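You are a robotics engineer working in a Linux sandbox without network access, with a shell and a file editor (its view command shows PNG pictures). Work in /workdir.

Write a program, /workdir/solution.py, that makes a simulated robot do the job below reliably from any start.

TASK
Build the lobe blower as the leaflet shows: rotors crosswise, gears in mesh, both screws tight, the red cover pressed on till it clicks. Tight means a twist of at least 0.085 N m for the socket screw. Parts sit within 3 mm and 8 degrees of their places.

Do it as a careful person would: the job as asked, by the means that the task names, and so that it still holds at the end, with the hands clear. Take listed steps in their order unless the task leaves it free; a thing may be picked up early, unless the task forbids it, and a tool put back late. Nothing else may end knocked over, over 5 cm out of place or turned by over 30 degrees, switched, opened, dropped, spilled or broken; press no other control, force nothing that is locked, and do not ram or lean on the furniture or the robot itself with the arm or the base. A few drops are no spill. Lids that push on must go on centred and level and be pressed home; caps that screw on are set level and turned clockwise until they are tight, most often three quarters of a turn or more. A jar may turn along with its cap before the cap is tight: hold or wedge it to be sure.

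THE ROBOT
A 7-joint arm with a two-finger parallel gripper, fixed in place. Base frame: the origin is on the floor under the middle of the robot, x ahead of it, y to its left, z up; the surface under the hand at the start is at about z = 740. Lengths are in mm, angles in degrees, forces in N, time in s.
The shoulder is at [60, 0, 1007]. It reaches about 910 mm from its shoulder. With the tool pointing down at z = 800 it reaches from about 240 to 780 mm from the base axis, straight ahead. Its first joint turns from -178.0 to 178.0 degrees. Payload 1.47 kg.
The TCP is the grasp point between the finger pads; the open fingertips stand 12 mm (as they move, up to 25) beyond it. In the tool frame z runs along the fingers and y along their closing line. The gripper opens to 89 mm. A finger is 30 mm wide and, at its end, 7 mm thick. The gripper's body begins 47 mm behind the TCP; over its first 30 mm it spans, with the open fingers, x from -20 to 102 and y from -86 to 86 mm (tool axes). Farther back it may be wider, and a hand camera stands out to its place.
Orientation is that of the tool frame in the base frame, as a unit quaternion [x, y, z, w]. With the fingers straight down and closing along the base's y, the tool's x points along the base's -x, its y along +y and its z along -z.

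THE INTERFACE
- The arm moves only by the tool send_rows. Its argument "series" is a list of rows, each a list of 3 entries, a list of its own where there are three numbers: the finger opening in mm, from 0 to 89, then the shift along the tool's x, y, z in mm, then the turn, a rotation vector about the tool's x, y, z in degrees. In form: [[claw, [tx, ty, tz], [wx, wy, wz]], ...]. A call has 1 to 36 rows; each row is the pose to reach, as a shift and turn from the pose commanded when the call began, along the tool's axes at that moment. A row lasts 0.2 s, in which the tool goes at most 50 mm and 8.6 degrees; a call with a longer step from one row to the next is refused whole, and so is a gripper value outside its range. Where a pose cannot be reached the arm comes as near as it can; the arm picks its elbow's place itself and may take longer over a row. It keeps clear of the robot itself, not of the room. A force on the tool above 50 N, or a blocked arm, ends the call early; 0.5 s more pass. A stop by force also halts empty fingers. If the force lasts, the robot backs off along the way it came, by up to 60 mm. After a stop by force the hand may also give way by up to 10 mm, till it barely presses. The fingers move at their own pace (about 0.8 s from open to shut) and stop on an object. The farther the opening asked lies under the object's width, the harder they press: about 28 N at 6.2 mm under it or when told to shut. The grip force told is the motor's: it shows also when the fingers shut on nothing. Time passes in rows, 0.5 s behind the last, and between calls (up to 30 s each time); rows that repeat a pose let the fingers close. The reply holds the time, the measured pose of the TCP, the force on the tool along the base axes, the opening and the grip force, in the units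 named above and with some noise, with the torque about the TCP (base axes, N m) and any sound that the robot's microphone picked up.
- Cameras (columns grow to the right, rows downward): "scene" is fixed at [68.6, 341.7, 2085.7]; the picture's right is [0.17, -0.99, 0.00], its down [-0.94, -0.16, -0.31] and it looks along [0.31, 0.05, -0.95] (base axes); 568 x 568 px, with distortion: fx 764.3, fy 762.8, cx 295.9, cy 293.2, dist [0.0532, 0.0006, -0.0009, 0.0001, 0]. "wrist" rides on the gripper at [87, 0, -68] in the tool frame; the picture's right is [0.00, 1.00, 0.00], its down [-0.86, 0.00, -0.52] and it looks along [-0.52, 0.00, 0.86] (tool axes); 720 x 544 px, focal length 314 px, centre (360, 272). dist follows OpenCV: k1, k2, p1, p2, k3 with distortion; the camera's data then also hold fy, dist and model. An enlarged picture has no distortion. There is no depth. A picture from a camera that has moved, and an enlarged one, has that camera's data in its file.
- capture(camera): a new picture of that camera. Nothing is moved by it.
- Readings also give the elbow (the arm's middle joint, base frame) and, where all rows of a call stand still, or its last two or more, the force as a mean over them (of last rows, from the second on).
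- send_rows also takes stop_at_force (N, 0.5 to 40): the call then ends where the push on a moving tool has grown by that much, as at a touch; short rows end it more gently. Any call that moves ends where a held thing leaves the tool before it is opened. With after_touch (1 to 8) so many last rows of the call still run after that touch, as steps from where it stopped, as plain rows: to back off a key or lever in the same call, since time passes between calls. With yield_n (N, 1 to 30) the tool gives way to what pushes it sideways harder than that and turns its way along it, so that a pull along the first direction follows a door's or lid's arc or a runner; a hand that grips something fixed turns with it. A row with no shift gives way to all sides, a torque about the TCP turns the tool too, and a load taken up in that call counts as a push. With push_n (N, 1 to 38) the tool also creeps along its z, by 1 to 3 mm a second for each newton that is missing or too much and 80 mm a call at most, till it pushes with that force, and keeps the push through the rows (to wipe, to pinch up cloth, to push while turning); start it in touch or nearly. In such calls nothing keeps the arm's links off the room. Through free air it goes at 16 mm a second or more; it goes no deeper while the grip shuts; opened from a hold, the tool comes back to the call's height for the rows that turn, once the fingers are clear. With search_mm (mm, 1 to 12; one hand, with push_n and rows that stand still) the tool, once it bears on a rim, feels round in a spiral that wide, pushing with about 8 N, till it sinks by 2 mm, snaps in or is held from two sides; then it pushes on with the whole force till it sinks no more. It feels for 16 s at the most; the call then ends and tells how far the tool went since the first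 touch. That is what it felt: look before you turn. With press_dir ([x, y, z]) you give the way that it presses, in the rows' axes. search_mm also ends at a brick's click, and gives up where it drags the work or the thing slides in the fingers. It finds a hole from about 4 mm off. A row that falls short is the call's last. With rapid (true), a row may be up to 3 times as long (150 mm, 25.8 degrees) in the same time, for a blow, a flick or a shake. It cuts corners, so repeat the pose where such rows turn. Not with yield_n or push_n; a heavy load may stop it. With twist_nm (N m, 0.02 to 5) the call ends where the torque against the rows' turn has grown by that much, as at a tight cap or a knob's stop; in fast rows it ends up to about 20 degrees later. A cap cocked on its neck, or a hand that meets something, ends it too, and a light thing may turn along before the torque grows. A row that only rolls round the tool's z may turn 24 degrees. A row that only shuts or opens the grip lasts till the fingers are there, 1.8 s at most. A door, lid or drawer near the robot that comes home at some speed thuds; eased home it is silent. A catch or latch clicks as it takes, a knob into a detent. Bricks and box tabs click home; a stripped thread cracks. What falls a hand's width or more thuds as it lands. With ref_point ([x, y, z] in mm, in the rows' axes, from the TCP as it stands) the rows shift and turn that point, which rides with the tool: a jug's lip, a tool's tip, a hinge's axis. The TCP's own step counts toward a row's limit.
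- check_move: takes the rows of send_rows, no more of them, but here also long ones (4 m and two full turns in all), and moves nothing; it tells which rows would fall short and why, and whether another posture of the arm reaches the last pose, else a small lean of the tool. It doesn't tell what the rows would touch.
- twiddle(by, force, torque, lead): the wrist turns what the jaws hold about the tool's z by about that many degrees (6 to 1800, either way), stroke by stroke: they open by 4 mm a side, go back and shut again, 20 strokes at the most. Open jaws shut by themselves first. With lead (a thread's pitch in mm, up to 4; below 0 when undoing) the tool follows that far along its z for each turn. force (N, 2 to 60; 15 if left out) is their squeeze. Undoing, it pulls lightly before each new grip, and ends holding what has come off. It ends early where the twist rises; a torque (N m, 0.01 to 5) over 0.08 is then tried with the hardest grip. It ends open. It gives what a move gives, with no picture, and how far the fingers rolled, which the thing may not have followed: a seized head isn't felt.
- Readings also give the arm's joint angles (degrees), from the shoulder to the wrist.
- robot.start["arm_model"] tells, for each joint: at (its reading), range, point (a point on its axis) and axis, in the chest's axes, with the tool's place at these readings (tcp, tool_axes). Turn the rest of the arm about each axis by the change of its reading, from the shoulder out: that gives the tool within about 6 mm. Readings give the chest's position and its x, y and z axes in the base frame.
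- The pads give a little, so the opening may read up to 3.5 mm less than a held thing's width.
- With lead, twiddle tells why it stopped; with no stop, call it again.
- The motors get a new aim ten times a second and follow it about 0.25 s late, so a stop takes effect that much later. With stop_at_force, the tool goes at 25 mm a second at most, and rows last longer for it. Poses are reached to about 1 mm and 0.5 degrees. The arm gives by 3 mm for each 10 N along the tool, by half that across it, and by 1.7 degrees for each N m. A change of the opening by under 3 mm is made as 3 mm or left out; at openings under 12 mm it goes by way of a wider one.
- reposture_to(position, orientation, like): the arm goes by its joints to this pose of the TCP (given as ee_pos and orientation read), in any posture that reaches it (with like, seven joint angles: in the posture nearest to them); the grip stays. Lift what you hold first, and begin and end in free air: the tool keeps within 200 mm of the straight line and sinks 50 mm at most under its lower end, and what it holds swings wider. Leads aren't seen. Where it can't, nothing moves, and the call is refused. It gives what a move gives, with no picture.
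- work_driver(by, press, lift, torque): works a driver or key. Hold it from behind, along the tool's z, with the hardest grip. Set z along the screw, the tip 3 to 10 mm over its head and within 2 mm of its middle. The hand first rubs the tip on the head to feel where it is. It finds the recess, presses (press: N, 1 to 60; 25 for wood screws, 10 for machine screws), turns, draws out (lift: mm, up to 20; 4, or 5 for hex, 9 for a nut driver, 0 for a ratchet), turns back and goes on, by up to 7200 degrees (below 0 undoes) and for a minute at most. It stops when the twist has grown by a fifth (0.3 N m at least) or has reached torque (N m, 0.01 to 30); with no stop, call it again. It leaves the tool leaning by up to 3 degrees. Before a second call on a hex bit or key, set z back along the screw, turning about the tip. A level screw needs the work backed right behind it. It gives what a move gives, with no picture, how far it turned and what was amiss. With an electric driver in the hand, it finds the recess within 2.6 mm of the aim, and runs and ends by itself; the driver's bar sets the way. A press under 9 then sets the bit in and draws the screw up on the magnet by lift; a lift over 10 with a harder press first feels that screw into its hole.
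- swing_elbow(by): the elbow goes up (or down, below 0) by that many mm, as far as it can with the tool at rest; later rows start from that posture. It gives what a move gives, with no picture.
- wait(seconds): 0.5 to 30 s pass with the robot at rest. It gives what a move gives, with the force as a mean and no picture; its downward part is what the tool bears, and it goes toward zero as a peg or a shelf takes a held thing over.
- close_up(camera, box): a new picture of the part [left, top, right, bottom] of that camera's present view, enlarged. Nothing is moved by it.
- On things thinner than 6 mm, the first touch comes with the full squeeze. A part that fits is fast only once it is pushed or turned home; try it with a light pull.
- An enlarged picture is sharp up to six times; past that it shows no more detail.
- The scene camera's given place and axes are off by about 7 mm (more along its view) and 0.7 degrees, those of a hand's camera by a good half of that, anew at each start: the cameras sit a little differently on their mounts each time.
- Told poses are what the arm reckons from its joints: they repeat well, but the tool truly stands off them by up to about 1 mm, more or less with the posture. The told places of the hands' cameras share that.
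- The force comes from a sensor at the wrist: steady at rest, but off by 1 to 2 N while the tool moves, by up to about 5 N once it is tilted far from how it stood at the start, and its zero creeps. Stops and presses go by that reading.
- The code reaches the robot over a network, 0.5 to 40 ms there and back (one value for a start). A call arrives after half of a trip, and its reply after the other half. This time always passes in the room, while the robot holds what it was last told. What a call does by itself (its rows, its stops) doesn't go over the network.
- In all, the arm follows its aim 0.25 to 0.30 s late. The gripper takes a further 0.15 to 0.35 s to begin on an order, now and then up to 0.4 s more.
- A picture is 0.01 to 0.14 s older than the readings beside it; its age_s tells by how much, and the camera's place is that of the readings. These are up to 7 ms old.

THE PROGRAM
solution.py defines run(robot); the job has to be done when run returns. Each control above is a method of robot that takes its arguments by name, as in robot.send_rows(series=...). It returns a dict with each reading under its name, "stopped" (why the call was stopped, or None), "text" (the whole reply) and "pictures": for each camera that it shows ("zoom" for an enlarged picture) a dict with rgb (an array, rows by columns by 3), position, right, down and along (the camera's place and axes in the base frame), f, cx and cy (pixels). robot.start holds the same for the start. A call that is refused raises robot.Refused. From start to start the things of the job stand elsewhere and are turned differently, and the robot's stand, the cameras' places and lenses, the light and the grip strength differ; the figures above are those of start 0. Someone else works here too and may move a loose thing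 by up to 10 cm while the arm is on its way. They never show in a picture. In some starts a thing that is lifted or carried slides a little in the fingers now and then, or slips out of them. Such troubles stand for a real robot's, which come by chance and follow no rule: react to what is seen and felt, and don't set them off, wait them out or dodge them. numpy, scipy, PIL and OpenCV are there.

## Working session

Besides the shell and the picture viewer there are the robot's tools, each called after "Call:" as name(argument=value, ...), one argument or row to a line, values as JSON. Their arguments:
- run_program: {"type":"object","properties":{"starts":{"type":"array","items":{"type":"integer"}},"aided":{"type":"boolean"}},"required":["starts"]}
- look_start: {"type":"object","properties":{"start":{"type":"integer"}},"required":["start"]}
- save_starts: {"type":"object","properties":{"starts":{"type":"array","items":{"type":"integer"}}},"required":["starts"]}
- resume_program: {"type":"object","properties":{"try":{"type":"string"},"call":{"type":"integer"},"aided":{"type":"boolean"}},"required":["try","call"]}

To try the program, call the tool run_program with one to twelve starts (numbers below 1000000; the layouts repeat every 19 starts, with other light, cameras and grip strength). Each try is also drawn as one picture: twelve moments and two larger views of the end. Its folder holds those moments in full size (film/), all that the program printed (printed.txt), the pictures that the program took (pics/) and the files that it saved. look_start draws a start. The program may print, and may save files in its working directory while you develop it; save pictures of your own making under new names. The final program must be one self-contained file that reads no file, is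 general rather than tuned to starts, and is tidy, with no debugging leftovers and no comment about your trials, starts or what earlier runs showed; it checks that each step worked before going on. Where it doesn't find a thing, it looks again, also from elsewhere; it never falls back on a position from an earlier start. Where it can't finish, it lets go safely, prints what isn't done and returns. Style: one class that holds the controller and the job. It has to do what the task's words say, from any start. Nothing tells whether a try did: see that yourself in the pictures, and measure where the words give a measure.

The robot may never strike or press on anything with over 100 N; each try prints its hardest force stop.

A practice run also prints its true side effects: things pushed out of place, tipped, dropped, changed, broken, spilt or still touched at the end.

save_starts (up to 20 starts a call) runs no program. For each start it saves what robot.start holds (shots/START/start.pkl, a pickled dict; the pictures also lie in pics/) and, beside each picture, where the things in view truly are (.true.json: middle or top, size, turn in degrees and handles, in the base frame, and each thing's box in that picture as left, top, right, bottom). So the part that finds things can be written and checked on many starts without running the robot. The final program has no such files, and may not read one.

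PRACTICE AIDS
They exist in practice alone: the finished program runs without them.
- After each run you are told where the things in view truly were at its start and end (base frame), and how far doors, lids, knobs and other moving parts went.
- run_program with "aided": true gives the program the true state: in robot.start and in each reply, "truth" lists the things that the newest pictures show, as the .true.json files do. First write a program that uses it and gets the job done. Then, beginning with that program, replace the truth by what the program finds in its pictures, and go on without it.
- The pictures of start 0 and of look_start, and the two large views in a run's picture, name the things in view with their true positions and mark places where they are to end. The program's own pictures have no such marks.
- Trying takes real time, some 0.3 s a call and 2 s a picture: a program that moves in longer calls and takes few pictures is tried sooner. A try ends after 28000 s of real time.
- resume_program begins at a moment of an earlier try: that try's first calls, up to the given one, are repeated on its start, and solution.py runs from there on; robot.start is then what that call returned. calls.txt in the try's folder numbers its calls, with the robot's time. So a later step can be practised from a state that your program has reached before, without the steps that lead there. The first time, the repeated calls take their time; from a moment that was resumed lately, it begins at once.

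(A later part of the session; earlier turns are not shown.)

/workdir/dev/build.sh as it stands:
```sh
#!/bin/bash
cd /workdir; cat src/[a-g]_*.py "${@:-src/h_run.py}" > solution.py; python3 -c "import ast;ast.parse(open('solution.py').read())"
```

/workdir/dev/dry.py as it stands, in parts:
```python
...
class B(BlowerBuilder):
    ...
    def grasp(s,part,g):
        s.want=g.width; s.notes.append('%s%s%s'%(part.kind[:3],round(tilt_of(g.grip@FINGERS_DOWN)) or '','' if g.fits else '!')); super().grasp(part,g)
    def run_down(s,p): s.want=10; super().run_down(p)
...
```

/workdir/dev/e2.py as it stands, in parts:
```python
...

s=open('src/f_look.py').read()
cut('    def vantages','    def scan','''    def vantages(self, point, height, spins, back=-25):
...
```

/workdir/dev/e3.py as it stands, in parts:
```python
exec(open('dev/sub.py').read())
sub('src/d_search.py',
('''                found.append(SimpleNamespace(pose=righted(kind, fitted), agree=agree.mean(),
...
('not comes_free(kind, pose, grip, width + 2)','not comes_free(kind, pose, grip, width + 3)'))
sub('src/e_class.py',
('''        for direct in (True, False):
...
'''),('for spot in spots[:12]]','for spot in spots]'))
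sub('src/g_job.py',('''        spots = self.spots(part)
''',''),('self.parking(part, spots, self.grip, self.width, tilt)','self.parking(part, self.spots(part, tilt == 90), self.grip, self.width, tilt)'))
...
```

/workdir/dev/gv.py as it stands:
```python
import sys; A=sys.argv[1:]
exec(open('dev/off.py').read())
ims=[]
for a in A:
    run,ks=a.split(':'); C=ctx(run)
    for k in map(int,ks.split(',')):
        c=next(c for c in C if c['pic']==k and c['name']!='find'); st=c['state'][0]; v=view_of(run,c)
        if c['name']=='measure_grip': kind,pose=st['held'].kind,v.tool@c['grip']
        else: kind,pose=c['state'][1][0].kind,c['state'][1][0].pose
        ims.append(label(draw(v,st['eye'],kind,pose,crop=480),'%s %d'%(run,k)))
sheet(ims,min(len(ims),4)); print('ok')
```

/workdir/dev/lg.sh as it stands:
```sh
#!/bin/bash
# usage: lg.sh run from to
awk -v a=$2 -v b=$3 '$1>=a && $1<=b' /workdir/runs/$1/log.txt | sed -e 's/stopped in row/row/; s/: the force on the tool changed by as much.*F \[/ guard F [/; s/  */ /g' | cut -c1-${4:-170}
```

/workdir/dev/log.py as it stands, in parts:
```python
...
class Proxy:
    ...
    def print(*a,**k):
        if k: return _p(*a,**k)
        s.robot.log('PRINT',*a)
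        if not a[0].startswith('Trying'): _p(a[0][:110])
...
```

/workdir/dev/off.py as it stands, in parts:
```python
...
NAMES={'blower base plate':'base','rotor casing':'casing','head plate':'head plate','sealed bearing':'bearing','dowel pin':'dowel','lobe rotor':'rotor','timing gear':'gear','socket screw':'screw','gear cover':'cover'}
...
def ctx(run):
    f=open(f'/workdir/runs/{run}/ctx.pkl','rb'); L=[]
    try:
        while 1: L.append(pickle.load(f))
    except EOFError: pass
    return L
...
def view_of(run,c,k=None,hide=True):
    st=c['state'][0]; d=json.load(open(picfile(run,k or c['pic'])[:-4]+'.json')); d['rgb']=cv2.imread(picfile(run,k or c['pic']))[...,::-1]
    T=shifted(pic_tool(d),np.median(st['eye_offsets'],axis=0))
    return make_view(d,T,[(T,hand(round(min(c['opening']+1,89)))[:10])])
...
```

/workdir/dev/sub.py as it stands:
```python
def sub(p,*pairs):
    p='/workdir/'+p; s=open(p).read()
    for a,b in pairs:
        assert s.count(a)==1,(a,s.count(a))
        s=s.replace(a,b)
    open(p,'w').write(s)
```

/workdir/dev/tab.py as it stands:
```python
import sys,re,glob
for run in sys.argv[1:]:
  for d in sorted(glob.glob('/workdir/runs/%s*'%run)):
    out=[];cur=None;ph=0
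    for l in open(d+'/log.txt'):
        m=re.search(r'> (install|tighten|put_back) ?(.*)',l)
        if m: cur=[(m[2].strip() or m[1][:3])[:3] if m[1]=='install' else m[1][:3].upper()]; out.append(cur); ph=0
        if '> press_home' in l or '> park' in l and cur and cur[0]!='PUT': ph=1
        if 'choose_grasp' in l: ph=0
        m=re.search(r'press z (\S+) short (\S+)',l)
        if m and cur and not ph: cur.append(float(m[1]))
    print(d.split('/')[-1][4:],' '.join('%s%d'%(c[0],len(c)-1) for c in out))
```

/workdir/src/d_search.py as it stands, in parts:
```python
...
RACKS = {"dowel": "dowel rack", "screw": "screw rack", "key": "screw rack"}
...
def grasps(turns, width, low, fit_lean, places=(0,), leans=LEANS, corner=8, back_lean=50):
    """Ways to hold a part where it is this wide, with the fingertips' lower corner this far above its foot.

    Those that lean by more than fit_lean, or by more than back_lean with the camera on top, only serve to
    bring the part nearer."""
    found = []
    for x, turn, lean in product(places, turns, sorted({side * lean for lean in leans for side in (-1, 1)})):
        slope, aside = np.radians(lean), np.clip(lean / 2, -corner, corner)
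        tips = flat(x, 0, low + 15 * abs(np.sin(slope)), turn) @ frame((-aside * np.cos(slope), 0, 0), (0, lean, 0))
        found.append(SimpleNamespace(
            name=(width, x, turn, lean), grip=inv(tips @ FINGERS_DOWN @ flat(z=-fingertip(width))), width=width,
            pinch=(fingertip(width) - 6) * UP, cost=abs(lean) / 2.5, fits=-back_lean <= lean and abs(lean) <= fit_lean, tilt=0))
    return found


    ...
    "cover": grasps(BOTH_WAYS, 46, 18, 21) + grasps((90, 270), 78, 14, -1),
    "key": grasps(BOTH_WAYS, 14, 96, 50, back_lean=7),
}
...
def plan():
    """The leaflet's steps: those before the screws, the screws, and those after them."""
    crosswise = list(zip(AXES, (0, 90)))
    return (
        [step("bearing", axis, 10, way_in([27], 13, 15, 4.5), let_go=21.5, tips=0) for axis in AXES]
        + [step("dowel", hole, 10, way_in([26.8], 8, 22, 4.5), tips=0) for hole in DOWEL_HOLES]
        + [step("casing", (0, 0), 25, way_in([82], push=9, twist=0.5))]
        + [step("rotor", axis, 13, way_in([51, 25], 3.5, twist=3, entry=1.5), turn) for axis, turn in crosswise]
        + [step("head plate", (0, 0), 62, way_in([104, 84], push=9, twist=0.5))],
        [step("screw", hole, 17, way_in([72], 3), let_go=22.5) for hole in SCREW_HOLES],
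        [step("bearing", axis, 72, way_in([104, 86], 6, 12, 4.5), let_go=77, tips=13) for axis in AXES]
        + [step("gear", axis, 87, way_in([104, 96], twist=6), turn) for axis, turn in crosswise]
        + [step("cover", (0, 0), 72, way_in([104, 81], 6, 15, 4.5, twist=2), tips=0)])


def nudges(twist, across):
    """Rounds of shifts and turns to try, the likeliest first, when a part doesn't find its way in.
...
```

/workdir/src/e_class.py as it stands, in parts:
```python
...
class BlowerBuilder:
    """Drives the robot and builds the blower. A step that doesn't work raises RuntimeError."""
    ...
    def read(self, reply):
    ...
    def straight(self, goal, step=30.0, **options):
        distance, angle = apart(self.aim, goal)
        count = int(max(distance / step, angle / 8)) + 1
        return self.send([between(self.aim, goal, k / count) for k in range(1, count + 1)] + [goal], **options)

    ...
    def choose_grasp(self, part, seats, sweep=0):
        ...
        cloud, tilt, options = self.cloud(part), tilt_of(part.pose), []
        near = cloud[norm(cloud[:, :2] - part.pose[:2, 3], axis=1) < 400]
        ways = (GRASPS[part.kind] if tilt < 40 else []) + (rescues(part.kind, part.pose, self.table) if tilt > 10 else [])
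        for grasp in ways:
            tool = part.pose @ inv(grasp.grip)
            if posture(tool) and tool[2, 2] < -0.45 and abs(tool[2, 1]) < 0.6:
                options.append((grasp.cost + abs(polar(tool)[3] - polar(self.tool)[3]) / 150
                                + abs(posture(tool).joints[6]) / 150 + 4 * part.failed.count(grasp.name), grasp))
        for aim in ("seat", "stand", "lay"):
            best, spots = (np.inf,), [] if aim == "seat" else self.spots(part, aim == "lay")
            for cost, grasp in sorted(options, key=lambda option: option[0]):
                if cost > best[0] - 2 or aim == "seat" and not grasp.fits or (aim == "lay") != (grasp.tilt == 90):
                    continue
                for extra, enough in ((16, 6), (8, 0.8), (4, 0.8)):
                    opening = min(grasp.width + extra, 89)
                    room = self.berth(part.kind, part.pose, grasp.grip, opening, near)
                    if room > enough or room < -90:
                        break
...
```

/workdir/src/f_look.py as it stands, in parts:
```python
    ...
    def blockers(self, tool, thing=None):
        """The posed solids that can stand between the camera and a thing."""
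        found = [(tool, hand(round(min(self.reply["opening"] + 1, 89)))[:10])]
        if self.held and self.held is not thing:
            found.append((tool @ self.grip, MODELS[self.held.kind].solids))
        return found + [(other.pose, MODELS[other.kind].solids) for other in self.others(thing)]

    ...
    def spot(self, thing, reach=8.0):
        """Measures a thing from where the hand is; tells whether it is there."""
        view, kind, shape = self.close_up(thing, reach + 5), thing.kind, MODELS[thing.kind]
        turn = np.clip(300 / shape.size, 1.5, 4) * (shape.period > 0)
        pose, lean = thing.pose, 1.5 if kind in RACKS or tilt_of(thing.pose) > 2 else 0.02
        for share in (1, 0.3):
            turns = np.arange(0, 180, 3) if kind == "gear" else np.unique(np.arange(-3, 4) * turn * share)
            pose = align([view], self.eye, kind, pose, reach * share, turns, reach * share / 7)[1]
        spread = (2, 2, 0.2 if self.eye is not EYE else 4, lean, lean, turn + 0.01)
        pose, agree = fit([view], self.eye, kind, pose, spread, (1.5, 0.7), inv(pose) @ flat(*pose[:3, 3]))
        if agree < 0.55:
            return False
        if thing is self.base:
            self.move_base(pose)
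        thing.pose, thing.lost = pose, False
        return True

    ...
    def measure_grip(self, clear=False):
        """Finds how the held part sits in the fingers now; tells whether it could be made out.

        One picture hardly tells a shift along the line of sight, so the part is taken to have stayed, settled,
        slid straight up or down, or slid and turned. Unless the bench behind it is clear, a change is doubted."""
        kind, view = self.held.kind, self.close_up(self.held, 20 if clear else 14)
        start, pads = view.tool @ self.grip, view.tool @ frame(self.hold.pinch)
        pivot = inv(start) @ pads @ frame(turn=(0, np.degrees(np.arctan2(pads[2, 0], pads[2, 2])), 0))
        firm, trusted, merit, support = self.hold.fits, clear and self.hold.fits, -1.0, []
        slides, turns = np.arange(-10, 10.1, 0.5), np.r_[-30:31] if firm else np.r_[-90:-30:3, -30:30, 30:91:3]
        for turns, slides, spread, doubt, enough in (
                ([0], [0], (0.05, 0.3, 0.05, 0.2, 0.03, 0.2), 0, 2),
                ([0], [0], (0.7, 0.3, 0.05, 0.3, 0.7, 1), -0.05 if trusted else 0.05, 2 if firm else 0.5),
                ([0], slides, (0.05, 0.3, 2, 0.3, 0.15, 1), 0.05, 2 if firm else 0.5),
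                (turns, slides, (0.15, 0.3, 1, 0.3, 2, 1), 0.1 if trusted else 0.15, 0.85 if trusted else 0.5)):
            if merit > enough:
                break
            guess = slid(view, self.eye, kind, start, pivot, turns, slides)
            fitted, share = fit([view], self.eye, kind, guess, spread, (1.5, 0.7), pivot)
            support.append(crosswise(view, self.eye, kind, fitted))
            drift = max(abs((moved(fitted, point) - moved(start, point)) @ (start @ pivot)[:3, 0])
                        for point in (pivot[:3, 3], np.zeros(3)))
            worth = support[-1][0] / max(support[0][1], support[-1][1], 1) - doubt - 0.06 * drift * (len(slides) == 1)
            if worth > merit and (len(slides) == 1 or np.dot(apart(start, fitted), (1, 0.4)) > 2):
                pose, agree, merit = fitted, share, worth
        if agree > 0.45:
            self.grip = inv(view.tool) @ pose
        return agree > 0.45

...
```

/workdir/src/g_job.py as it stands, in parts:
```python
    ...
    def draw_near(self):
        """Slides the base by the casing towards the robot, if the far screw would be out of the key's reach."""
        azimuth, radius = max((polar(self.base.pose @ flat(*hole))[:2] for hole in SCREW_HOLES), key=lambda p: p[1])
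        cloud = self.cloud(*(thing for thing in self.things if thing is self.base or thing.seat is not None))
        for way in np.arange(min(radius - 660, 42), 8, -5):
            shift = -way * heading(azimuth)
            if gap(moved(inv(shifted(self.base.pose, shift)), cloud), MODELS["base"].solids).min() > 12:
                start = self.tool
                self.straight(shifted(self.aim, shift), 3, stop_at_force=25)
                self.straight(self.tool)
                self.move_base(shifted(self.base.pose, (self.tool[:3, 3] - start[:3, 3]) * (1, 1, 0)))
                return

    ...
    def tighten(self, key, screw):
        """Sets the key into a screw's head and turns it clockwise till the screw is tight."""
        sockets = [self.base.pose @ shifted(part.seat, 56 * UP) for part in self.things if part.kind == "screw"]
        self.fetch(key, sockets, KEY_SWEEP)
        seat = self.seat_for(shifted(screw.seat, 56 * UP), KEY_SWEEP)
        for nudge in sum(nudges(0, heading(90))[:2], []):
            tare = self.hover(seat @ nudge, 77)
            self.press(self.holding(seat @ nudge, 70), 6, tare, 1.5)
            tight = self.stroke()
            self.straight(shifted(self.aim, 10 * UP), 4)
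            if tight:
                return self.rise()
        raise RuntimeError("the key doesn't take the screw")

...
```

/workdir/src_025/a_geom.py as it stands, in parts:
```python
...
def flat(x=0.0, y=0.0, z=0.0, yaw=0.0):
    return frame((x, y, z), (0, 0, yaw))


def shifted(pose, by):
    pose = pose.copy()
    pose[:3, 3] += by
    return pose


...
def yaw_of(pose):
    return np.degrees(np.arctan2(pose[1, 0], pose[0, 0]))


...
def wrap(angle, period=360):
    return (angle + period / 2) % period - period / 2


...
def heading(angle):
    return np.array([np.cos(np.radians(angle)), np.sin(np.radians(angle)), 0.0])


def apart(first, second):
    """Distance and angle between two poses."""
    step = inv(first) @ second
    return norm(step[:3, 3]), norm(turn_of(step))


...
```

```bash
cd /workdir; dev/lg.sh 027_start36 807 960 150 | awk '/turn_key/{printf "%s:%s/%s ",$4,$6,$NF; next}{print ""; printf "%s", $0}'; echo;  dev/lg.sh 027_start35 780 900 150 | awk '/turn_key/{printf "%s:%s/%s ",$4,$6,$NF; next}{print ""; printf "%s", $0}'
```

```text
 807 1139.8 standing screw -0.6 pic 63 [1.0, 1.0] TRUE d=[ 0.1 -0.5 -0.8] dyaw=0.0 tilt=0/0.0 z=[17. 78.] 
 807 1139.8 > tighten key
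 807 1139.8 choose_grasp key (14, 0, 180, 28) op 30 fits True tilt 0 pinch [ 0. 0. -6.] r 757 
 811 1151.1 spot key True pic 64 [0.93] [812.67 76.71 745.18 44.88 0.43] 
 821 1162.8 measure_grip CLRT pic 65 [0.72, 0.76, 0.78] [-1.1 -0. 1.3] [-0.1 -1. -0.2] op 14.0 
 823 1169.1 spot base True pic 66 [1.0] [548.86 284.6 740.3 123.74 0.03] TRUE d=[ 0.1 1.4 -0.8] dyaw=0.3 tilt=0/0.0 z=[ 0. 25.] 
 826 1175.0 measure_grip T pic 67 [0.73, 0.72, 0.72] [ 0. -0.1 -0. ] [0.1 0. 0.2] op 14.0 
 838 1188.2 press z 77.0 short 7.0 F [-0.1 0.2 8.9]/6 op 14.0 0:77.0/22 -4:77.0/21 -4:77.1/3 -4:77.1/3 -4:76.9/5 -4:76.9/49 -4:76.9/17 -4:77.0/25 -4:77.0/25 -4:77.0/27 -4:77.0/26 -4:77.1/18 -4:77.1/17 -4:77.2/26 -4:76.9/38 -4:76.9/27 -4:76.9/38 -4:76.9/47 -4:76.9/44 -4:76.9/39 4:76.9/37 
 863 1223.5 measure_grip T pic 68 [0.73, 0.76, 0.75] [ 0. -0.3 -0. ] [0.2 0. 0. ] op 14.0 
 871 1232.8 press z 77.0 short 6.9 F [-0.8 0.2 9.1]/6 op 14.0 0:77.0/2 -4:76.9/-8 -4:76.9/3 -4:76.9/0 -4:76.9/28 -4:76.8/3 -4:76.8/24 -4:76.8/5 -4:76.9/36 -4:76.9/15 -4:76.9/29 -4:76.9/26 -4:76.9/38 -4:76.9/28 -4:76.8/30 -4:76.8/36 -4:76.9/31 -4:76.9/35 -4:76.9/36 -4:76.9/56 4:76.9/15 
 897 1269.1 measure_grip T pic 69 [0.8, 0.79, 0.82] [-0. 0.5 -0. ] [-0.2 -0. 0.1] op 14.0 
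 907 1281.0 press z 73.3 short 3.3 F [-0.8 0.4 6.9]/6 op 14.0 0:73.3/-19 -4:73.3/-8 -4:73.3/74 -4:73.3/94 -4:73.3/162 4:73.3/-8 
 916 1293.4 > tighten key
 919 1299.1 spot base True pic 70 [1.0] [548.92 285.3 740.26 123.79 0.03] TRUE d=[ 0.1 0.7 -0.8] dyaw=0.2 tilt=0/0.0 z=[ 0. 25.] 
 923 1303.8 measure_grip T pic 71 [0.68, 0.7, 0.68] [ 0. -0.3 -0. ] [ 0.2 -0. -0.1] op 14.0 
 935 1317.1 press z 75.5 short 5.5 F [-1.6 -1.5 7.8]/6 op 14.0 0:75.5/-51 -4:75.5/-50 -4:75.7/-41 -4:75.7/-53 -4:75.7/-53 -4:75.5/-63 -4:75.4/-63 -4:75.4/-54 -4:73.2/-52 -4:73.0/-28 -4:73.0/33 -4:73.0/74 -4:73.1/106 4:73.2/-37 
 952 1340.6 > put_back key
 952 1340.6 > park 
 954 1341.7 measure_grip CLRT pic 72 [0.67, 0.76, 0.75] [-0. -0.1 0.1] [ 0. -0.1 0. ] op 14.0 
 957 1350.4 spot screw hole True pic 73 [1.0] [812.51 77.13 772.36 -0. 0. ] 

 784 1069.0 roll yaw -85 stopped False op 8.7 
 790 1079.1 roll yaw -85 stopped False op 8.4 
 797 1090.2 STOP send_rows row 10: the torque grew by the amount asked; the commanded pose is now the measured one F [0.1, 1.1, 0.3]
 797 1090.2 roll yaw -62 stopped True op 8.7 
 803 1098.6 STOP send_rows row 2: the torque grew by the amount asked; the commanded pose is now the measured one F [-0.2, 0.5, 1.4]
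 803 1098.6 roll yaw 93 stopped True op 9.5 
 809 1104.5 standing screw -1.4 pic 66 [1.0, 1.0] TRUE d=[ 0. -0.1 -0.5] dyaw=0.0 tilt=0/0.0 z=[17. 78.] 
 809 1104.5 > tighten key
 809 1104.5 choose_grasp key (14, 0, 0, -7) op 30 fits True tilt 0 pinch [ 0. 0. -6.] r 679 
 812 1110.5 spot key True pic 67 [0.98] [ 631.63 -369.18 745.01 0.13 0.7 ] 
 822 1122.1 measure_grip CLRT pic 68 [0.7, 0.7, 0.73] [-1.7 -0.3 -0.2] [ 0.1 -0.8 0.1] op 14.0 
 824 1126.1 spot base True pic 69 [0.93] [ 460.73 0.24 740.03 -106.72 0.03] TRUE d=[ 0.3 -0.2 -0.5] dyaw=-0.3 tilt=0/0.0 z=[ 0. 25.] 
 827 1130.8 measure_grip T pic 70 [0.54, 0.62, 0.56] [0. 0.1 0. ] [-0. 0. -0.1] op 14.0 
 835 1139.5 press z 76.4 short 6.4 F [0.2 0.3 6.9]/6 op 14.0 0:76.4/9 -4:76.3/10 -4:76.2/-0 -4:74.0/19 -4:73.9/18 -4:73.9/66 -4:73.9/118 -4:73.9/149 -4:73.9/178 4:73.9/20 
 848 1157.1 > tighten key
 850 1159.1 spot base True pic 71 [0.95] [ 461.08 0.77 740.04 -106.71 0.03] TRUE d=[-0.1 -0.8 -0.5] dyaw=-0.3 tilt=0/0.0 z=[ 0. 25.] 
 854 1163.7 measure_grip T pic 72 [0.57, 0.61, 0.57] [ 0. -0.6 0. ] [0.3 0. 0.2] op 14.0 
 863 1173.4 press z 77.5 short 7.5 F [0.2 0.4 6.8]/6 op 14.0 0:77.5/20 -4:77.5/10 -4:77.4/10 -4:77.4/0 -4:77.4/1 -4:77.4/0 -4:77.4/-0 -4:77.5/-0 -4:77.5/0 -4:77.5/10 -4:77.5/0 -4:77.4/10 -4:77.4/10 -4:77.4/0 -4:77.4/10 -4:77.4/10 -4:77.4/-11 -4:77.5/-10 -4:77.4/9 -4:77.5/-0 4:77.4/-20 
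 888 1208.0 measure_grip T pic 73 [0.56, 0.58, 0.56] [ 0. -0.1 0. ] [ 0.1 0. -0. ] op 14.0 
 898 1218.5 press z 77.6 short 7.6 F [-0.5 0.3 6.9]/6 op 14.0 0:77.6/20 -4:77.4/10 
```

```bash
cd /workdir; dev/lg.sh 027_start35 897 975 150 | awk '/turn_key/{printf "%s:%s/%s ",$4,$6,$NF; next}{print ""; printf "%s", $0}'; python3 dev/gv.py 027_start35:68,70,72,73 027_start36:65,67,68,69
```

```text
 898 1218.5 press z 77.6 short 7.6 F [-0.5 0.3 6.9]/6 op 14.0 0:77.6/20 -4:77.4/10 -4:77.4/10 -4:77.4/19 -4:77.4/10 -4:77.4/10 -4:77.4/10 -4:77.4/10 -4:77.4/10 -4:73.6/60 -4:73.6/130 -4:73.6/130 -4:73.6/180 4:73.6/0 
 915 1241.5 > put_back key
 915 1241.5 > park 
 918 1243.5 measure_grip CLRT pic 74 [0.61, 0.67, 0.68] [1. 1. 0.1] [-0.5 0.6 -0.1] op 14.0 
 920 1246.9 spot screw hole True pic 75 [1.0] [ 630.51 -369.11 772.11 0. 0. ] 
 923 1251.3 measure_grip T pic 76 [0.62, 0.71, 0.64] [2.5 0.3 0.3] [-0.2 1.4 0. ] op 14.0 
 935 1264.3 press z 31.5 short 6.0 F [ 0.4 -0.8 3.7]/3 op 14.0 
 948 1278.9 press z 25.0 short -0.5 F [ 0.9 0. -0.2]/3 op 14.0 
 953 1285.4 press z 4.5 short 1.1 F [ 0.3 -0.2 4.8]/4 op 14.0 
 958 1291.4 > install bearing
 958 1291.4 choose_grasp bearing (22, 0, 45, 0) op 38 fits True tilt 0 pinch [ 0. 0. -6.] r 609 
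 962 1299.0 spot bearing True pic 77 [0.93] [535.96 381.3 740.12 0. 0. ] TRUE d=[ 0. -0.3 -0.6] dyaw=0.0 tilt=0/0.0 z=[ 0. 15.] ok
```

View /workdir/pics/m.png

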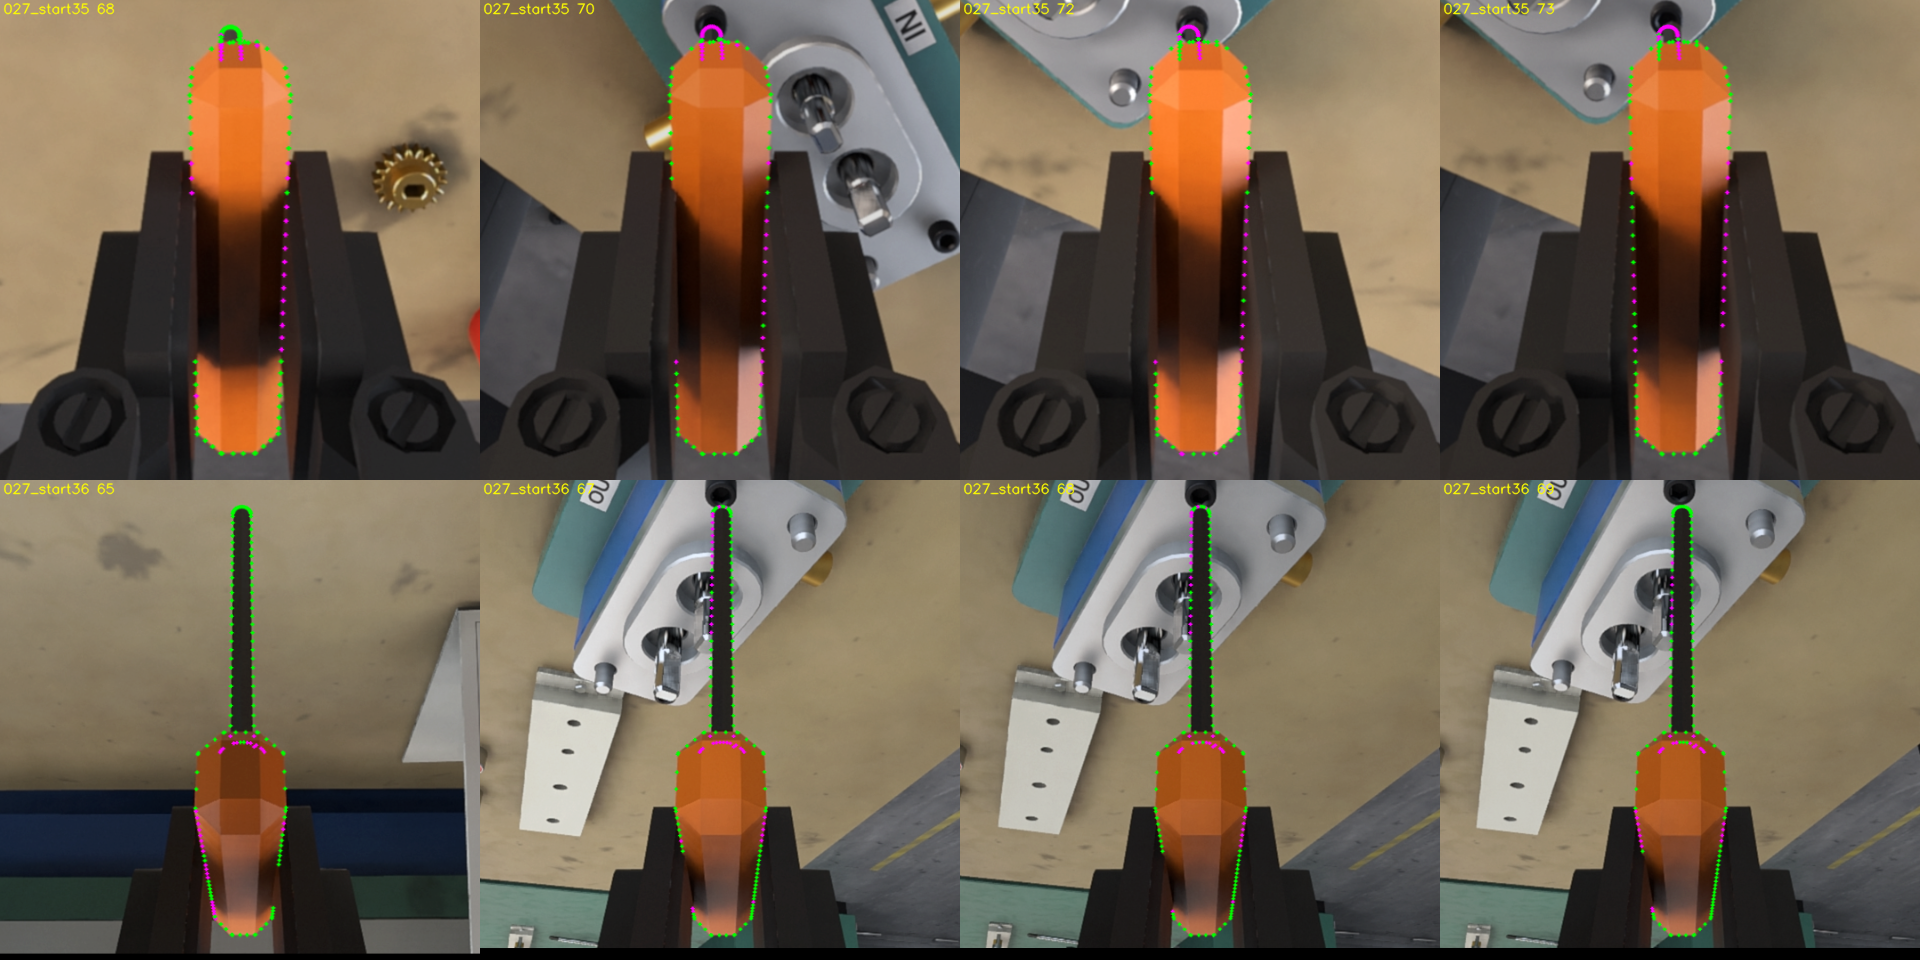

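```bash
cd /workdir; cat > /tmp/p1.py <<'EOF'
exec(open('/workdir/dev/sub.py').read())
sub('src/d_search.py',
('''    Those that lean by more than fit_lean, or by more than back_lean with the camera on top, only serve to
    bring the part nearer."""''','''    Those that lean by more than fit_lean only serve to bring the part nearer. Those that lean by more than
    back_lean with the camera on top hide the part's foot, and are a last resort."""'''),
('''cost=abs(lean) / 2.5, fits=-back_lean <= lean and abs(lean) <= fit_lean, tilt=0))''',
 '''cost=abs(lean) / 2.5 + 25 * (lean < -back_lean), fits=abs(lean) <= fit_lean, tilt=0))'''),
('let_go=77, tips=13)','let_go=77, tips=16)'))
sub('src/e_class.py',
('''        for aim in ("seat", "stand", "lay"):
''','''        racked = part.kind in RACKS and tilt < 10 and apart(part.pose, part.home)[0] < 15
        for aim in ("seat",) if racked else ("seat", "stand", "lay"):
'''))
sub('src/f_look.py',
('''        pose, agree = fit([view], self.eye, kind, pose, spread, (1.5, 0.7), inv(pose) @ flat(*pose[:3, 3]))
''','''        pose, agree = max((fit([view], self.eye, kind, pose @ flat(yaw=tooth), spread, (1.5, 0.7), inv(pose) @ flat(*pose[:3, 3]))
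                           for tooth in ((0, 20, -20) if kind == "gear" else (0,))), key=lambda found: found[1])
'''),
('''            fitted, share = fit([view], self.eye, kind, guess, spread, (1.5, 0.7), pivot)
''','''            spread = np.array(spread) * (1 if clear else (1, 0.2, 1, 0.2, 1, 1))
            fitted, share = fit([view], self.eye, kind, guess, spread, (1.5, 0.7), pivot)
'''))
sub('src/g_job.py',
('''                start = self.tool
                self.straight(shifted(self.aim, shift), 3, stop_at_force=25)
                self.straight(self.tool)
''','''                start = self.tool
                for _ in range(2):
                    self.straight(shifted(self.aim, shift - (self.tool - start)[:3, 3] * (1, 1, 0)), 3, stop_at_force=35)
                self.straight(self.tool)
'''),
("sum(nudges(0, heading(90))[:2], [])","sum(nudges(0, heading(90)), [])"))
EOF
python3 /tmp/p1.py; cat > /tmp/t.py <<'EOF'
import os; os.environ['OMP_NUM_THREADS']='1'
exec(open('dev/off.py').read())
exec(compile(''.join(open(f).read() for f in sorted(glob.glob('src/[e-g]_*.py'))),'cls','exec'))
_fit=fit; AG=[]
def fit(*a,**k):
    r=_fit(*a,**k); AG.append(round(float(r[1]),2)); return r
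for run in sys.argv[1:]:
  out=[]
  for c in ctx(run):
    if c['name']!='spot' or c['state'][1][0].kind!='gear': continue
    b=BlowerBuilder.__new__(BlowerBuilder); b.__dict__.update(c['state'][0]); b.reply={'opening':c['opening']}; t=c['state'][1][0]
    v=view_of(run,c); v.hidden=b.blockers(v.tool,t); b.close_up=lambda *a:v; AG.clear(); r=b.spot(*c['state'][1])
    L=[x for x in c['truth'] if NAMES.get(x['name'])=='gear']
    if r and L:
        x=min(L,key=lambda x:norm(x['centre']-t.pose[:3,3])); out.append('%s %.0f'%(AG,wrap(x['yaw']-yaw_of(t.pose),180)))
  print(run,*out)
EOF
python3 /tmp/t.py 027_start34 027_start35 027_start36 025_start31 025_start33 025_start34
```

```text
027_start34 [0.9, 0.82, 0.8] -1 [0.94, 0.84, 0.84] -1 [0.75, 0.8, 0.7] 0 [0.89, 0.79, 0.77] -0 [0.92, 0.88, 0.85] -0 [0.85, 0.82, 0.93] -0 [0.95, 0.88, 0.89] -0 [0.96, 0.88, 0.89] -0
027_start35 [0.88, 0.81, 0.77] -0 [0.89, 0.79, 0.82] 0 [0.86, 0.82, 0.93] -0 [0.94, 0.87, 0.87] -0 [0.92, 0.82, 0.83] -0
027_start36 [0.94, 0.85, 0.86] -0 [0.93, 0.84, 0.85] -0 [0.95, 0.87, 0.87] -0 [0.96, 0.87, 0.85] -0
025_start31 [0.95, 0.86, 0.86] -0 [0.92, 0.83, 0.83] -0 [0.97, 0.88, 0.87] -0 [0.99, 0.9, 0.89] -0
025_start33 [0.93, 0.91, 0.96] -0 [0.98, 0.92, 0.92] 0 [0.96, 0.93, 0.92] 0 [0.96, 0.86, 0.87] 0 [0.97, 0.9, 0.9] 0 [0.99, 0.93, 0.89] 0 [0.94, 0.85, 0.82] 0
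025_start34 [0.95, 0.82, 0.82] -1 [0.93, 0.9, 0.9] -0 [0.92, 0.84, 0.84] -1 [0.9, 0.82, 0.82] -1 [0.93, 0.85, 0.85] -0 [0.91, 0.82, 0.84] -0
```

```bash
cd /workdir; python3 - <<'EOF'
exec(open('/workdir/dev/sub.py').read())
sub('src/f_look.py',
('''            turns = np.arange(0, 180, 3) if kind == "gear" else np.unique(np.arange(-3, 4) * turn * share)
''','''            turns = np.unique(np.arange(-3, 4) * turn * share)
'''),
('((0, 20, -20) if kind == "gear" else (0,))','range(0, 180, 20 if kind == "gear" else 180)'))
EOF
sed -i "s/out.append('%s %.0f'%(AG,/out.append('%s %.0f'%(sorted(AG)[::-1][:2],/" /tmp/t.py; python3 /tmp/t.py 027_start34 027_start35 027_start36 025_start31 025_start33 025_start34; dev/build.sh dev/log.py; (python3 dev/dry.py 0 1 2 3 4 5 6 7 8 9 > /tmp/a.txt 2>&1 & python3 dev/dry.py 10 11 12 13 14 15 16 17 18 > /tmp/b.txt 2>&1; wait); cat /tmp/a.txt /tmp/b.txt | grep -v "is built"
```

```text
027_start34 [0.9, 0.82] -1 [0.93, 0.85] -1 [0.85, 0.78] -0 [0.85, 0.76] -0 [0.92, 0.88] -0 [0.93, 0.88] -0 [0.95, 0.89] -0 [0.94, 0.88] -0
027_start35 [0.88, 0.81] -0 [0.89, 0.82] 0 [0.94, 0.86] -0 [0.95, 0.88] -0 [0.92, 0.83] -0
027_start36 [0.95, 0.86] -0 [0.93, 0.85] -0 [0.93, 0.87] -0 [0.96, 0.87] -0
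025_start31 [0.96, 0.87] 0 [0.93, 0.83] -0 [0.97, 0.88] -0 [0.99, 0.9] -0
025_start33 [0.96, 0.93] 0 [0.98, 0.92] 0 [0.96, 0.93] 0 [0.96, 0.87] 0 [0.97, 0.92] 0 [0.99, 0.93] 0 [0.94, 0.85] 0
025_start34 [0.96, 0.87] -1 [0.92, 0.9] -0 [0.89, 0.84] -1 [0.9, 0.82] -1 [0.93, 0.86] -0 [0.91, 0.84] -0
    bea7 bea21! park bea dow dow cas21 rot rot hea scr scr7 key21 park bea bea35! park bea gea gea cov sim 999 cpu 18 bad 0
    bea bea dow dow cas42! park cas rot7 rot hea scr scr7 key21 park bea bea gea gea cov sim 1014 cpu 16 bad 0
    bea bea dow dow cas rot rot hea scr scr key7 park bea bea gea gea cov sim 924 cpu 17 bad 0
    bea bea dow dow cas rot rot7 hea scr scr7 key28 park bea bea gea gea cov sim 935 cpu 15 bad 0
    bea bea dow dow cas rot rot hea scr scr key park bea bea gea gea cov21! park cov sim 990 cpu 18 bad 0
    bea bea dow dow cas rot rot hea scr scr key park bea bea gea gea cov sim 942 cpu 15 bad 0
    bea bea dow dow cas rot rot hea scr scr key park bea bea14! park bea gea gea cov sim 1016 cpu 16 bad 0
    bea bea dow dow cas rot rot7 hea scr scr key park bea bea gea gea cov sim 924 cpu 16 bad 0
    bea bea dow dow cas rot rot hea scr scr7 key21 park bea bea21! park bea gea gea7 cov7 sim 990 cpu 17 bad 0
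    bea bea dow dow cas rot rot hea scr scr key7 park bea bea gea gea cov sim 916 cpu 15 bad 0
    bea bea dow dow cas rot rot hea scr scr key park bea bea gea gea cov sim 944 cpu 16 bad 0
    bea bea dow dow cas rot rot hea scr scr key park bea bea gea gea cov sim 944 cpu 16 bad 0
    bea7 bea dow dow cas21 rot rot35 hea scr7 scr14 key28 park bea bea gea gea cov sim 930 cpu 17 bad 0
    bea bea dow dow cas slide42 rot rot hea scr7 scr14 key35 park bea bea gea gea cov21 sim 941 cpu 14 bad 0
    bea bea dow dow cas21 rot rot hea scr scr key park bea bea gea14! park gea gea14! park gea cov sim 980 cpu 18 bad 0
    bea bea dow dow cas rot rot hea scr scr key park bea bea gea gea cov sim 999 cpu 16 bad 0
    bea bea dow dow cas rot rot hea scr scr key7 park bea bea14! park bea gea gea cov sim 1018 cpu 17 bad 0
    bea bea dow dow cas rot7 rot hea scr scr7 key28 park bea bea gea gea cov sim 967 cpu 17 bad 0
    bea bea dow dow cas rot rot14 hea scr scr key park bea bea gea gea cov sim 971 cpu 15 bad 0
```

```bash
cd /workdir; sed -i 's/back_lean=7),/back_lean=0),/' src/d_search.py; sed -i "s/round(tilt_of(g.grip@FINGERS_DOWN)) or ''/g.name[-1] or ''/" dev/dry.py; dev/build.sh dev/log.py; (python3 dev/dry.py 2 9 > /tmp/a.txt 2>&1 & python3 dev/dry.py 16 13 > /tmp/b.txt 2>&1; wait); cat /tmp/a.txt /tmp/b.txt | grep -v "is built"
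```

```text
    bea bea dow dow cas rot rot hea scr scr key7 park bea bea gea gea cov sim 934 cpu 16 bad 0
    bea bea dow dow cas rot rot hea scr scr key7 park bea bea gea gea cov sim 925 cpu 17 bad 0
    bea bea dow dow cas rot rot hea scr scr key7 park bea bea-14! park bea gea gea cov sim 1028 cpu 20 bad 0
    bea bea dow dow cas slide42 rot rot hea scr-7 scr-14 key35 park bea bea gea gea cov-21 sim 941 cpu 17 bad 0
```

Call:
run_program(
  starts=[32,37,38,39,42],
  aided=true,
)

```text
start 32: the program ran to its end; ended at 1730 s after 1302 calls; force stops 0; side effects: none; picture: runs/028_start32/film.png
truly, at the start (base frame, mm): blower base plate middle [653.0, 334.0, 752.0], turned -36.0 degrees; rotor casing middle [303.0, 354.0, 758.0], turned -76.0 degrees; head plate middle [434.0, 192.0, 749.0], turned -20.0 degrees; sealed bearing middle [509.0, 382.0, 747.0], turned -129.0 degrees; sealed bearing middle [247.0, 550.0, 747.0], turned 154.0 degrees; dowel pin middle [410.0, 537.0, 781.0], turned -45.0 degrees; lobe rotor middle [163.0, 590.0, 785.0], turned 97.0 degrees; timing gear middle [583.0, 162.0, 748.0], turned -116.0 degrees; sealed bearing middle [369.0, 417.0, 747.0], turned 170.0 degrees; sealed bearing middle [222.0, 458.0, 747.0], turned -43.0 degrees; dowel pin middle [438.0, 509.0, 781.0], turned -45.0 degrees; lobe rotor middle [336.0, 514.0, 785.0], turned -17.0 degrees; timing gear middle [591.0, 76.0, 748.0], turned -12.0 degrees; socket screw middle [739.0, 223.0, 775.0], turned -45.0 degrees; socket screw middle [767.0, 194.0, 775.0], turned -45.0 degrees; gear cover middle [833.0, 11.0, 759.0], turned -7.0 degrees
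truly, at the end (base frame, mm): blower base plate middle [618.0, 316.0, 752.0], turned -36.0 degrees; rotor casing middle [618.0, 316.0, 783.0], turned 144.0 degrees; head plate middle [618.0, 316.0, 811.0], turned -36.0 degrees; dowel pin middle [652.0, 273.0, 786.0], turned -81.0 degrees; dowel pin middle [584.0, 360.0, 786.0], turned -97.0 degrees; socket screw middle [566.0, 335.0, 787.0], turned 39.0 degrees; socket screw middle [670.0, 297.0, 787.0], turned -35.0 degrees; gear cover middle [618.0, 316.0, 831.0], turned 144.0 degrees; hex key middle [814.0, 149.0, 802.0], turned 44.0 degrees; leaflet middle [749.0, 546.0, 873.0], turned -43.0 degrees
The blower is built.

start 37: the program ran to its end; ended at 1611 s after 1271 calls; force stops 1, the hardest at 50 N; side effects: none; picture: runs/028_start37/film.png
truly, at the start (base frame, mm): blower base plate middle [312.0, 321.0, 752.0], turned 31.0 degrees; rotor casing middle [126.0, 456.0, 758.0], turned 134.0 degrees; head plate middle [473.0, 230.0, 749.0], turned 157.0 degrees; sealed bearing middle [237.0, 437.0, 747.0], turned 70.0 degrees; sealed bearing middle [377.0, 445.0, 747.0], turned -158.0 degrees; dowel pin middle [233.0, 573.0, 781.0], turned -45.0 degrees; lobe rotor middle [263.0, 708.0, 785.0], turned -68.0 degrees; timing gear middle [378.0, 153.0, 748.0], turned 79.0 degrees; sealed bearing middle [20.0, 512.0, 747.0], turned -172.0 degrees; sealed bearing middle [369.0, 523.0, 747.0], turned -135.0 degrees; dowel pin middle [262.0, 544.0, 781.0], turned -45.0 degrees; lobe rotor middle [146.0, 539.0, 785.0], turned -44.0 degrees; timing gear middle [531.0, 38.0, 748.0], turned 118.0 degrees; socket screw middle [562.0, 258.0, 775.0], turned -45.0 degrees; socket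 screw middle [590.0, 230.0, 775.0], turned -45.0 degrees; gear cover middle [581.0, -70.0, 759.0], turned -111.0 degrees
truly, at the end (base frame, mm): blower base plate middle [312.0, 321.0, 752.0], turned 31.0 degrees; rotor casing middle [313.0, 322.0, 783.0], turned 31.0 degrees; head plate middle [313.0, 321.0, 811.0], turned -149.0 degrees; dowel pin middle [366.0, 335.0, 786.0], turned -74.0 degrees; socket screw middle [274.0, 281.0, 787.0], turned 2.0 degrees; socket screw middle [350.0, 361.0, 787.0], turned -118.0 degrees; gear cover middle [313.0, 321.0, 831.0], turned -149.0 degrees; hex key middle [638.0, 184.0, 802.0], turned 44.0 degrees; leaflet middle [589.0, 573.0, 873.0], turned -49.0 degrees
The blower is built.

start 38: the program ran to its end; ended at 2046 s after 1576 calls; force stops 0; side effects: none; picture: runs/028_start38/film.png
truly, at the start (base frame, mm): blower base plate middle [445.0, 297.0, 752.0], turned 134.0 degrees; rotor casing middle [272.0, 377.0, 758.0], turned 134.0 degrees; head plate middle [515.0, 123.0, 749.0], turned 152.0 degrees; sealed bearing middle [391.0, 631.0, 747.0], turned -65.0 degrees; sealed bearing middle [144.0, 577.0, 747.0], turned -161.0 degrees; dowel pin middle [375.0, 573.0, 781.0], turned -45.0 degrees; lobe rotor middle [278.0, 555.0, 785.0], turned -110.0 degrees; timing gear middle [610.0, 22.0, 748.0], turned 64.0 degrees; sealed bearing middle [487.0, 647.0, 747.0], turned -121.0 degrees; sealed bearing middle [428.0, 743.0, 747.0], turned 142.0 degrees; dowel pin middle [403.0, 544.0, 781.0], turned -45.0 degrees; lobe rotor middle [322.0, 433.0, 785.0], turned -138.0 degrees; timing gear middle [613.0, 285.0, 748.0], turned 166.0 degrees; socket screw middle [704.0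, 258.0, 775.0], turned -45.0 degrees; socket screw middle [732.0, 230.0, 775.0], turned -45.0 degrees; gear cover middle [525.0, 442.0, 759.0], turned 46.0 degrees
truly, at the end (base frame, mm): blower base plate middle [445.0, 297.0, 752.0], turned 134.0 degrees; rotor casing middle [444.0, 297.0, 783.0], turned 134.0 degrees; head plate middle [445.0, 297.0, 811.0], turned 134.0 degrees; dowel pin middle [470.0, 248.0, 786.0], turned -76.0 degrees; dowel pin middle [419.0, 346.0, 786.0], turned -92.0 degrees; socket screw middle [397.0, 325.0, 787.0], turned 44.0 degrees; socket screw middle [492.0, 269.0, 787.0], turned -151.0 degrees; gear cover middle [445.0, 297.0, 831.0], turned -46.0 degrees; hex key middle [778.0, 184.0, 802.0], turned 44.0 degrees; leaflet middle [738.0, 603.0, 873.0], turned -45.0 degrees
The blower is built.

start 39: the program ran to its end; ended at 1769 s after 1328 calls; force stops 0; side effects: none; picture: runs/028_start39/film.png
truly, at the start (base frame, mm): blower base plate middle [458.0, 295.0, 752.0], turned -158.0 degrees; rotor casing middle [421.0, 773.0, 758.0], turned -56.0 degrees; head plate middle [600.0, 386.0, 749.0], turned -62.0 degrees; sealed bearing middle [279.0, 493.0, 747.0], turned 168.0 degrees; sealed bearing middle [357.0, 395.0, 747.0], turned 43.0 degrees; dowel pin middle [375.0, 573.0, 781.0], turned -45.0 degrees; lobe rotor middle [526.0, 526.0, 785.0], turned -18.0 degrees; timing gear middle [717.0, 101.0, 748.0], turned 161.0 degrees; sealed bearing middle [321.0, 437.0, 747.0], turned 123.0 degrees; sealed bearing middle [147.0, 546.0, 747.0], turned -74.0 degrees; dowel pin middle [403.0, 544.0, 781.0], turned -45.0 degrees; lobe rotor middle [220.0, 504.0, 785.0], turned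 61.0 degrees; timing gear middle [582.0, 99.0, 748.0], turned 14.0 degrees; socket screw middle [704.0, 258.0, 775.0], turned -45.0 degrees; socket screw middle [732.0, 230.0, 775.0], turned -45.0 degrees; gear cover middle [652.0, 3.0, 759.0], turned -128.0 degrees
truly, at the end (base frame, mm): blower base plate middle [458.0, 295.0, 752.0], turned -158.0 degrees; rotor casing middle [458.0, 295.0, 783.0], turned -158.0 degrees; head plate middle [458.0, 294.0, 811.0], turned 22.0 degrees; dowel pin middle [404.0, 288.0, 786.0], turned -68.0 degrees; dowel pin middle [513.0, 301.0, 786.0], turned -97.0 degrees; socket screw middle [502.0, 329.0, 787.0], turned -30.0 degrees; socket screw middle [415.0, 261.0, 787.0], turned 18.0 degrees; gear cover middle [458.0, 294.0, 831.0], turned -158.0 degrees; hex key middle [777.0, 184.0, 802.0], turned 44.0 degrees; leaflet middle [685.0, 606.0, 873.0], turned -50.0 degrees
The blower is built.

start 42: the program ran to its end; ended at 1827 s after 1366 calls; force stops 1, the hardest at 50 N; side effects: none; picture: runs/028_start42/film.png
truly, at the start (base frame, mm): blower base plate middle [469.0, -6.0, 752.0], turned 96.0 degrees; rotor casing middle [388.0, 214.0, 758.0], turned 23.0 degrees; head plate middle [314.0, -200.0, 749.0], turned -119.0 degrees; sealed bearing middle [321.0, 363.0, 747.0], turned 109.0 degrees; sealed bearing middle [411.0, 328.0, 747.0], turned 135.0 degrees; dowel pin middle [520.0, 240.0, 781.0], turned -90.0 degrees; lobe rotor middle [295.0, 313.0, 785.0], turned 165.0 degrees; timing gear middle [501.0, -139.0, 748.0], turned 76.0 degrees; sealed bearing middle [648.0, 309.0, 747.0], turned -14.0 degrees; sealed bearing middle [337.0, 35.0, 747.0], turned -80.0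 degrees; dowel pin middle [520.0, 200.0, 781.0], turned -90.0 degrees; lobe rotor middle [645.0, 378.0, 785.0], turned 46.0 degrees; timing gear middle [290.0, -47.0, 748.0], turned -92.0 degrees; socket screw middle [530.0, -215.0, 775.0], turned -90.0 degrees; socket screw middle [530.0, -255.0, 775.0], turned -90.0 degrees; gear cover middle [453.0, -320.0, 759.0], turned 92.0 degrees
truly, at the end (base frame, mm): blower base plate middle [469.0, -6.0, 752.0], turned 96.0 degrees; rotor casing middle [468.0, -6.0, 783.0], turned -84.0 degrees; head plate middle [469.0, -5.0, 811.0], turned -84.0 degrees; dowel pin middle [478.0, 48.0, 786.0], turned -113.0 degrees; dowel pin middle [459.0, -60.0, 786.0], turned -144.0 degrees; socket screw middle [490.0, -57.0, 787.0], turned -52.0 degrees; socket screw middle [448.0, 45.0, 787.0], turned -156.0 degrees; gear cover middle [469.0, -5.0, 831.0], turned 96.0 degrees; leaflet middle [708.0, -20.0, 873.0], turned -89.0 degrees; hex key middle [530.0, -320.0, 802.0], turned -2.0 degrees
The blower is built.
```

```bash
cd /workdir; python3 dev/tab.py 028; for s in 32 37 38 39 42; do echo == $s; grep "PRINT" runs/028_start$s/log.txt | cut -c1-130;  grep -B3 -A1 "limit at" runs/028_start$s/log.txt | cut -c1-130; done
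```

```text
start32 bea2 bea0 bea2 dow2 dow2 cas2 rot3 rot5 hea5 scr2 scr2 TIG1 TIG1 PUT2 bea3 bea0 bea3 gea3 gea3 cov3
start37 bea2 bea2 dow2 dow2 cas2 rot3 rot3 hea3 scr2 scr2 TIG1 TIG1 PUT2 bea3 bea3 gea3 gea3 cov3
start38 bea2 bea2 dow2 dow2 cas9 rot3 rot23 hea3 scr2 scr2 TIG1 TIG1 PUT2 bea3 bea0 bea3 gea3 gea3 cov4
start39 bea2 bea0 bea2 dow2 dow2 cas2 rot3 rot5 hea3 scr2 scr2 TIG1 TIG1 PUT2 bea3 bea3 gea3 gea3 cov3
start42 bea2 bea2 dow2 dow2 cas0 cas2 rot3 rot10 hea3 scr2 scr2 TIG1 TIG1 PUT2 bea3 bea3 gea3 gea3 cov3
== 32
  129  196.0  PRINT Trying again, as the bearing slipped out of the fingers.
 1030 1394.2  PRINT Trying again, as the bearing slipped out of the fingers.
 1298 1725.8  PRINT The blower is built.
== 37
 1267 1606.3  PRINT The blower is built.
 1042 1347.5    > press_home bearing
 1063 1370.3      press z 87.7 short 0.2 F [ 0.6  0.7 26.5]/44 op 16.8 
 1066 1374.3      press z 84.3 short -0.2 F [ 1.2  0.5 29.5]/32 op 28.8 
 1067 1375.5      STOP send_rows stopped in row 2: the force on the tool passed its limit at 50 N (the readings are from after the
 1070 1379.1  > install gear
== 38
 1257 1660.2  PRINT Trying again, as there is no free way.
 1572 2042.0  PRINT The blower is built.
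== 39
  126  189.4  PRINT Trying again, as the fingers missed the bearing.
 1324 1764.4  PRINT The blower is built.
== 42
  323  437.3  PRINT Trying again, as the fingers missed the casing.
 1362 1822.0  PRINT The blower is built.
 1107 1516.9    press z 76.3 short 0.7 F [-2.5 -1.  14.4]/12 op 21.9 
 1112 1522.8    > press_home bearing
 1130 1543.9      press z 87.2 short -0.3 F [ 0.8  0.2 24.5]/44 op 16.5 
 1134 1549.0      STOP send_rows stopped in row 3: the force on the tool passed its limit at 50 N (the readings are from after the
 1134 1549.0      press z 85.2 short 0.7 F [ 1.2  1.4 -0.6]/30 op 20.0 
```

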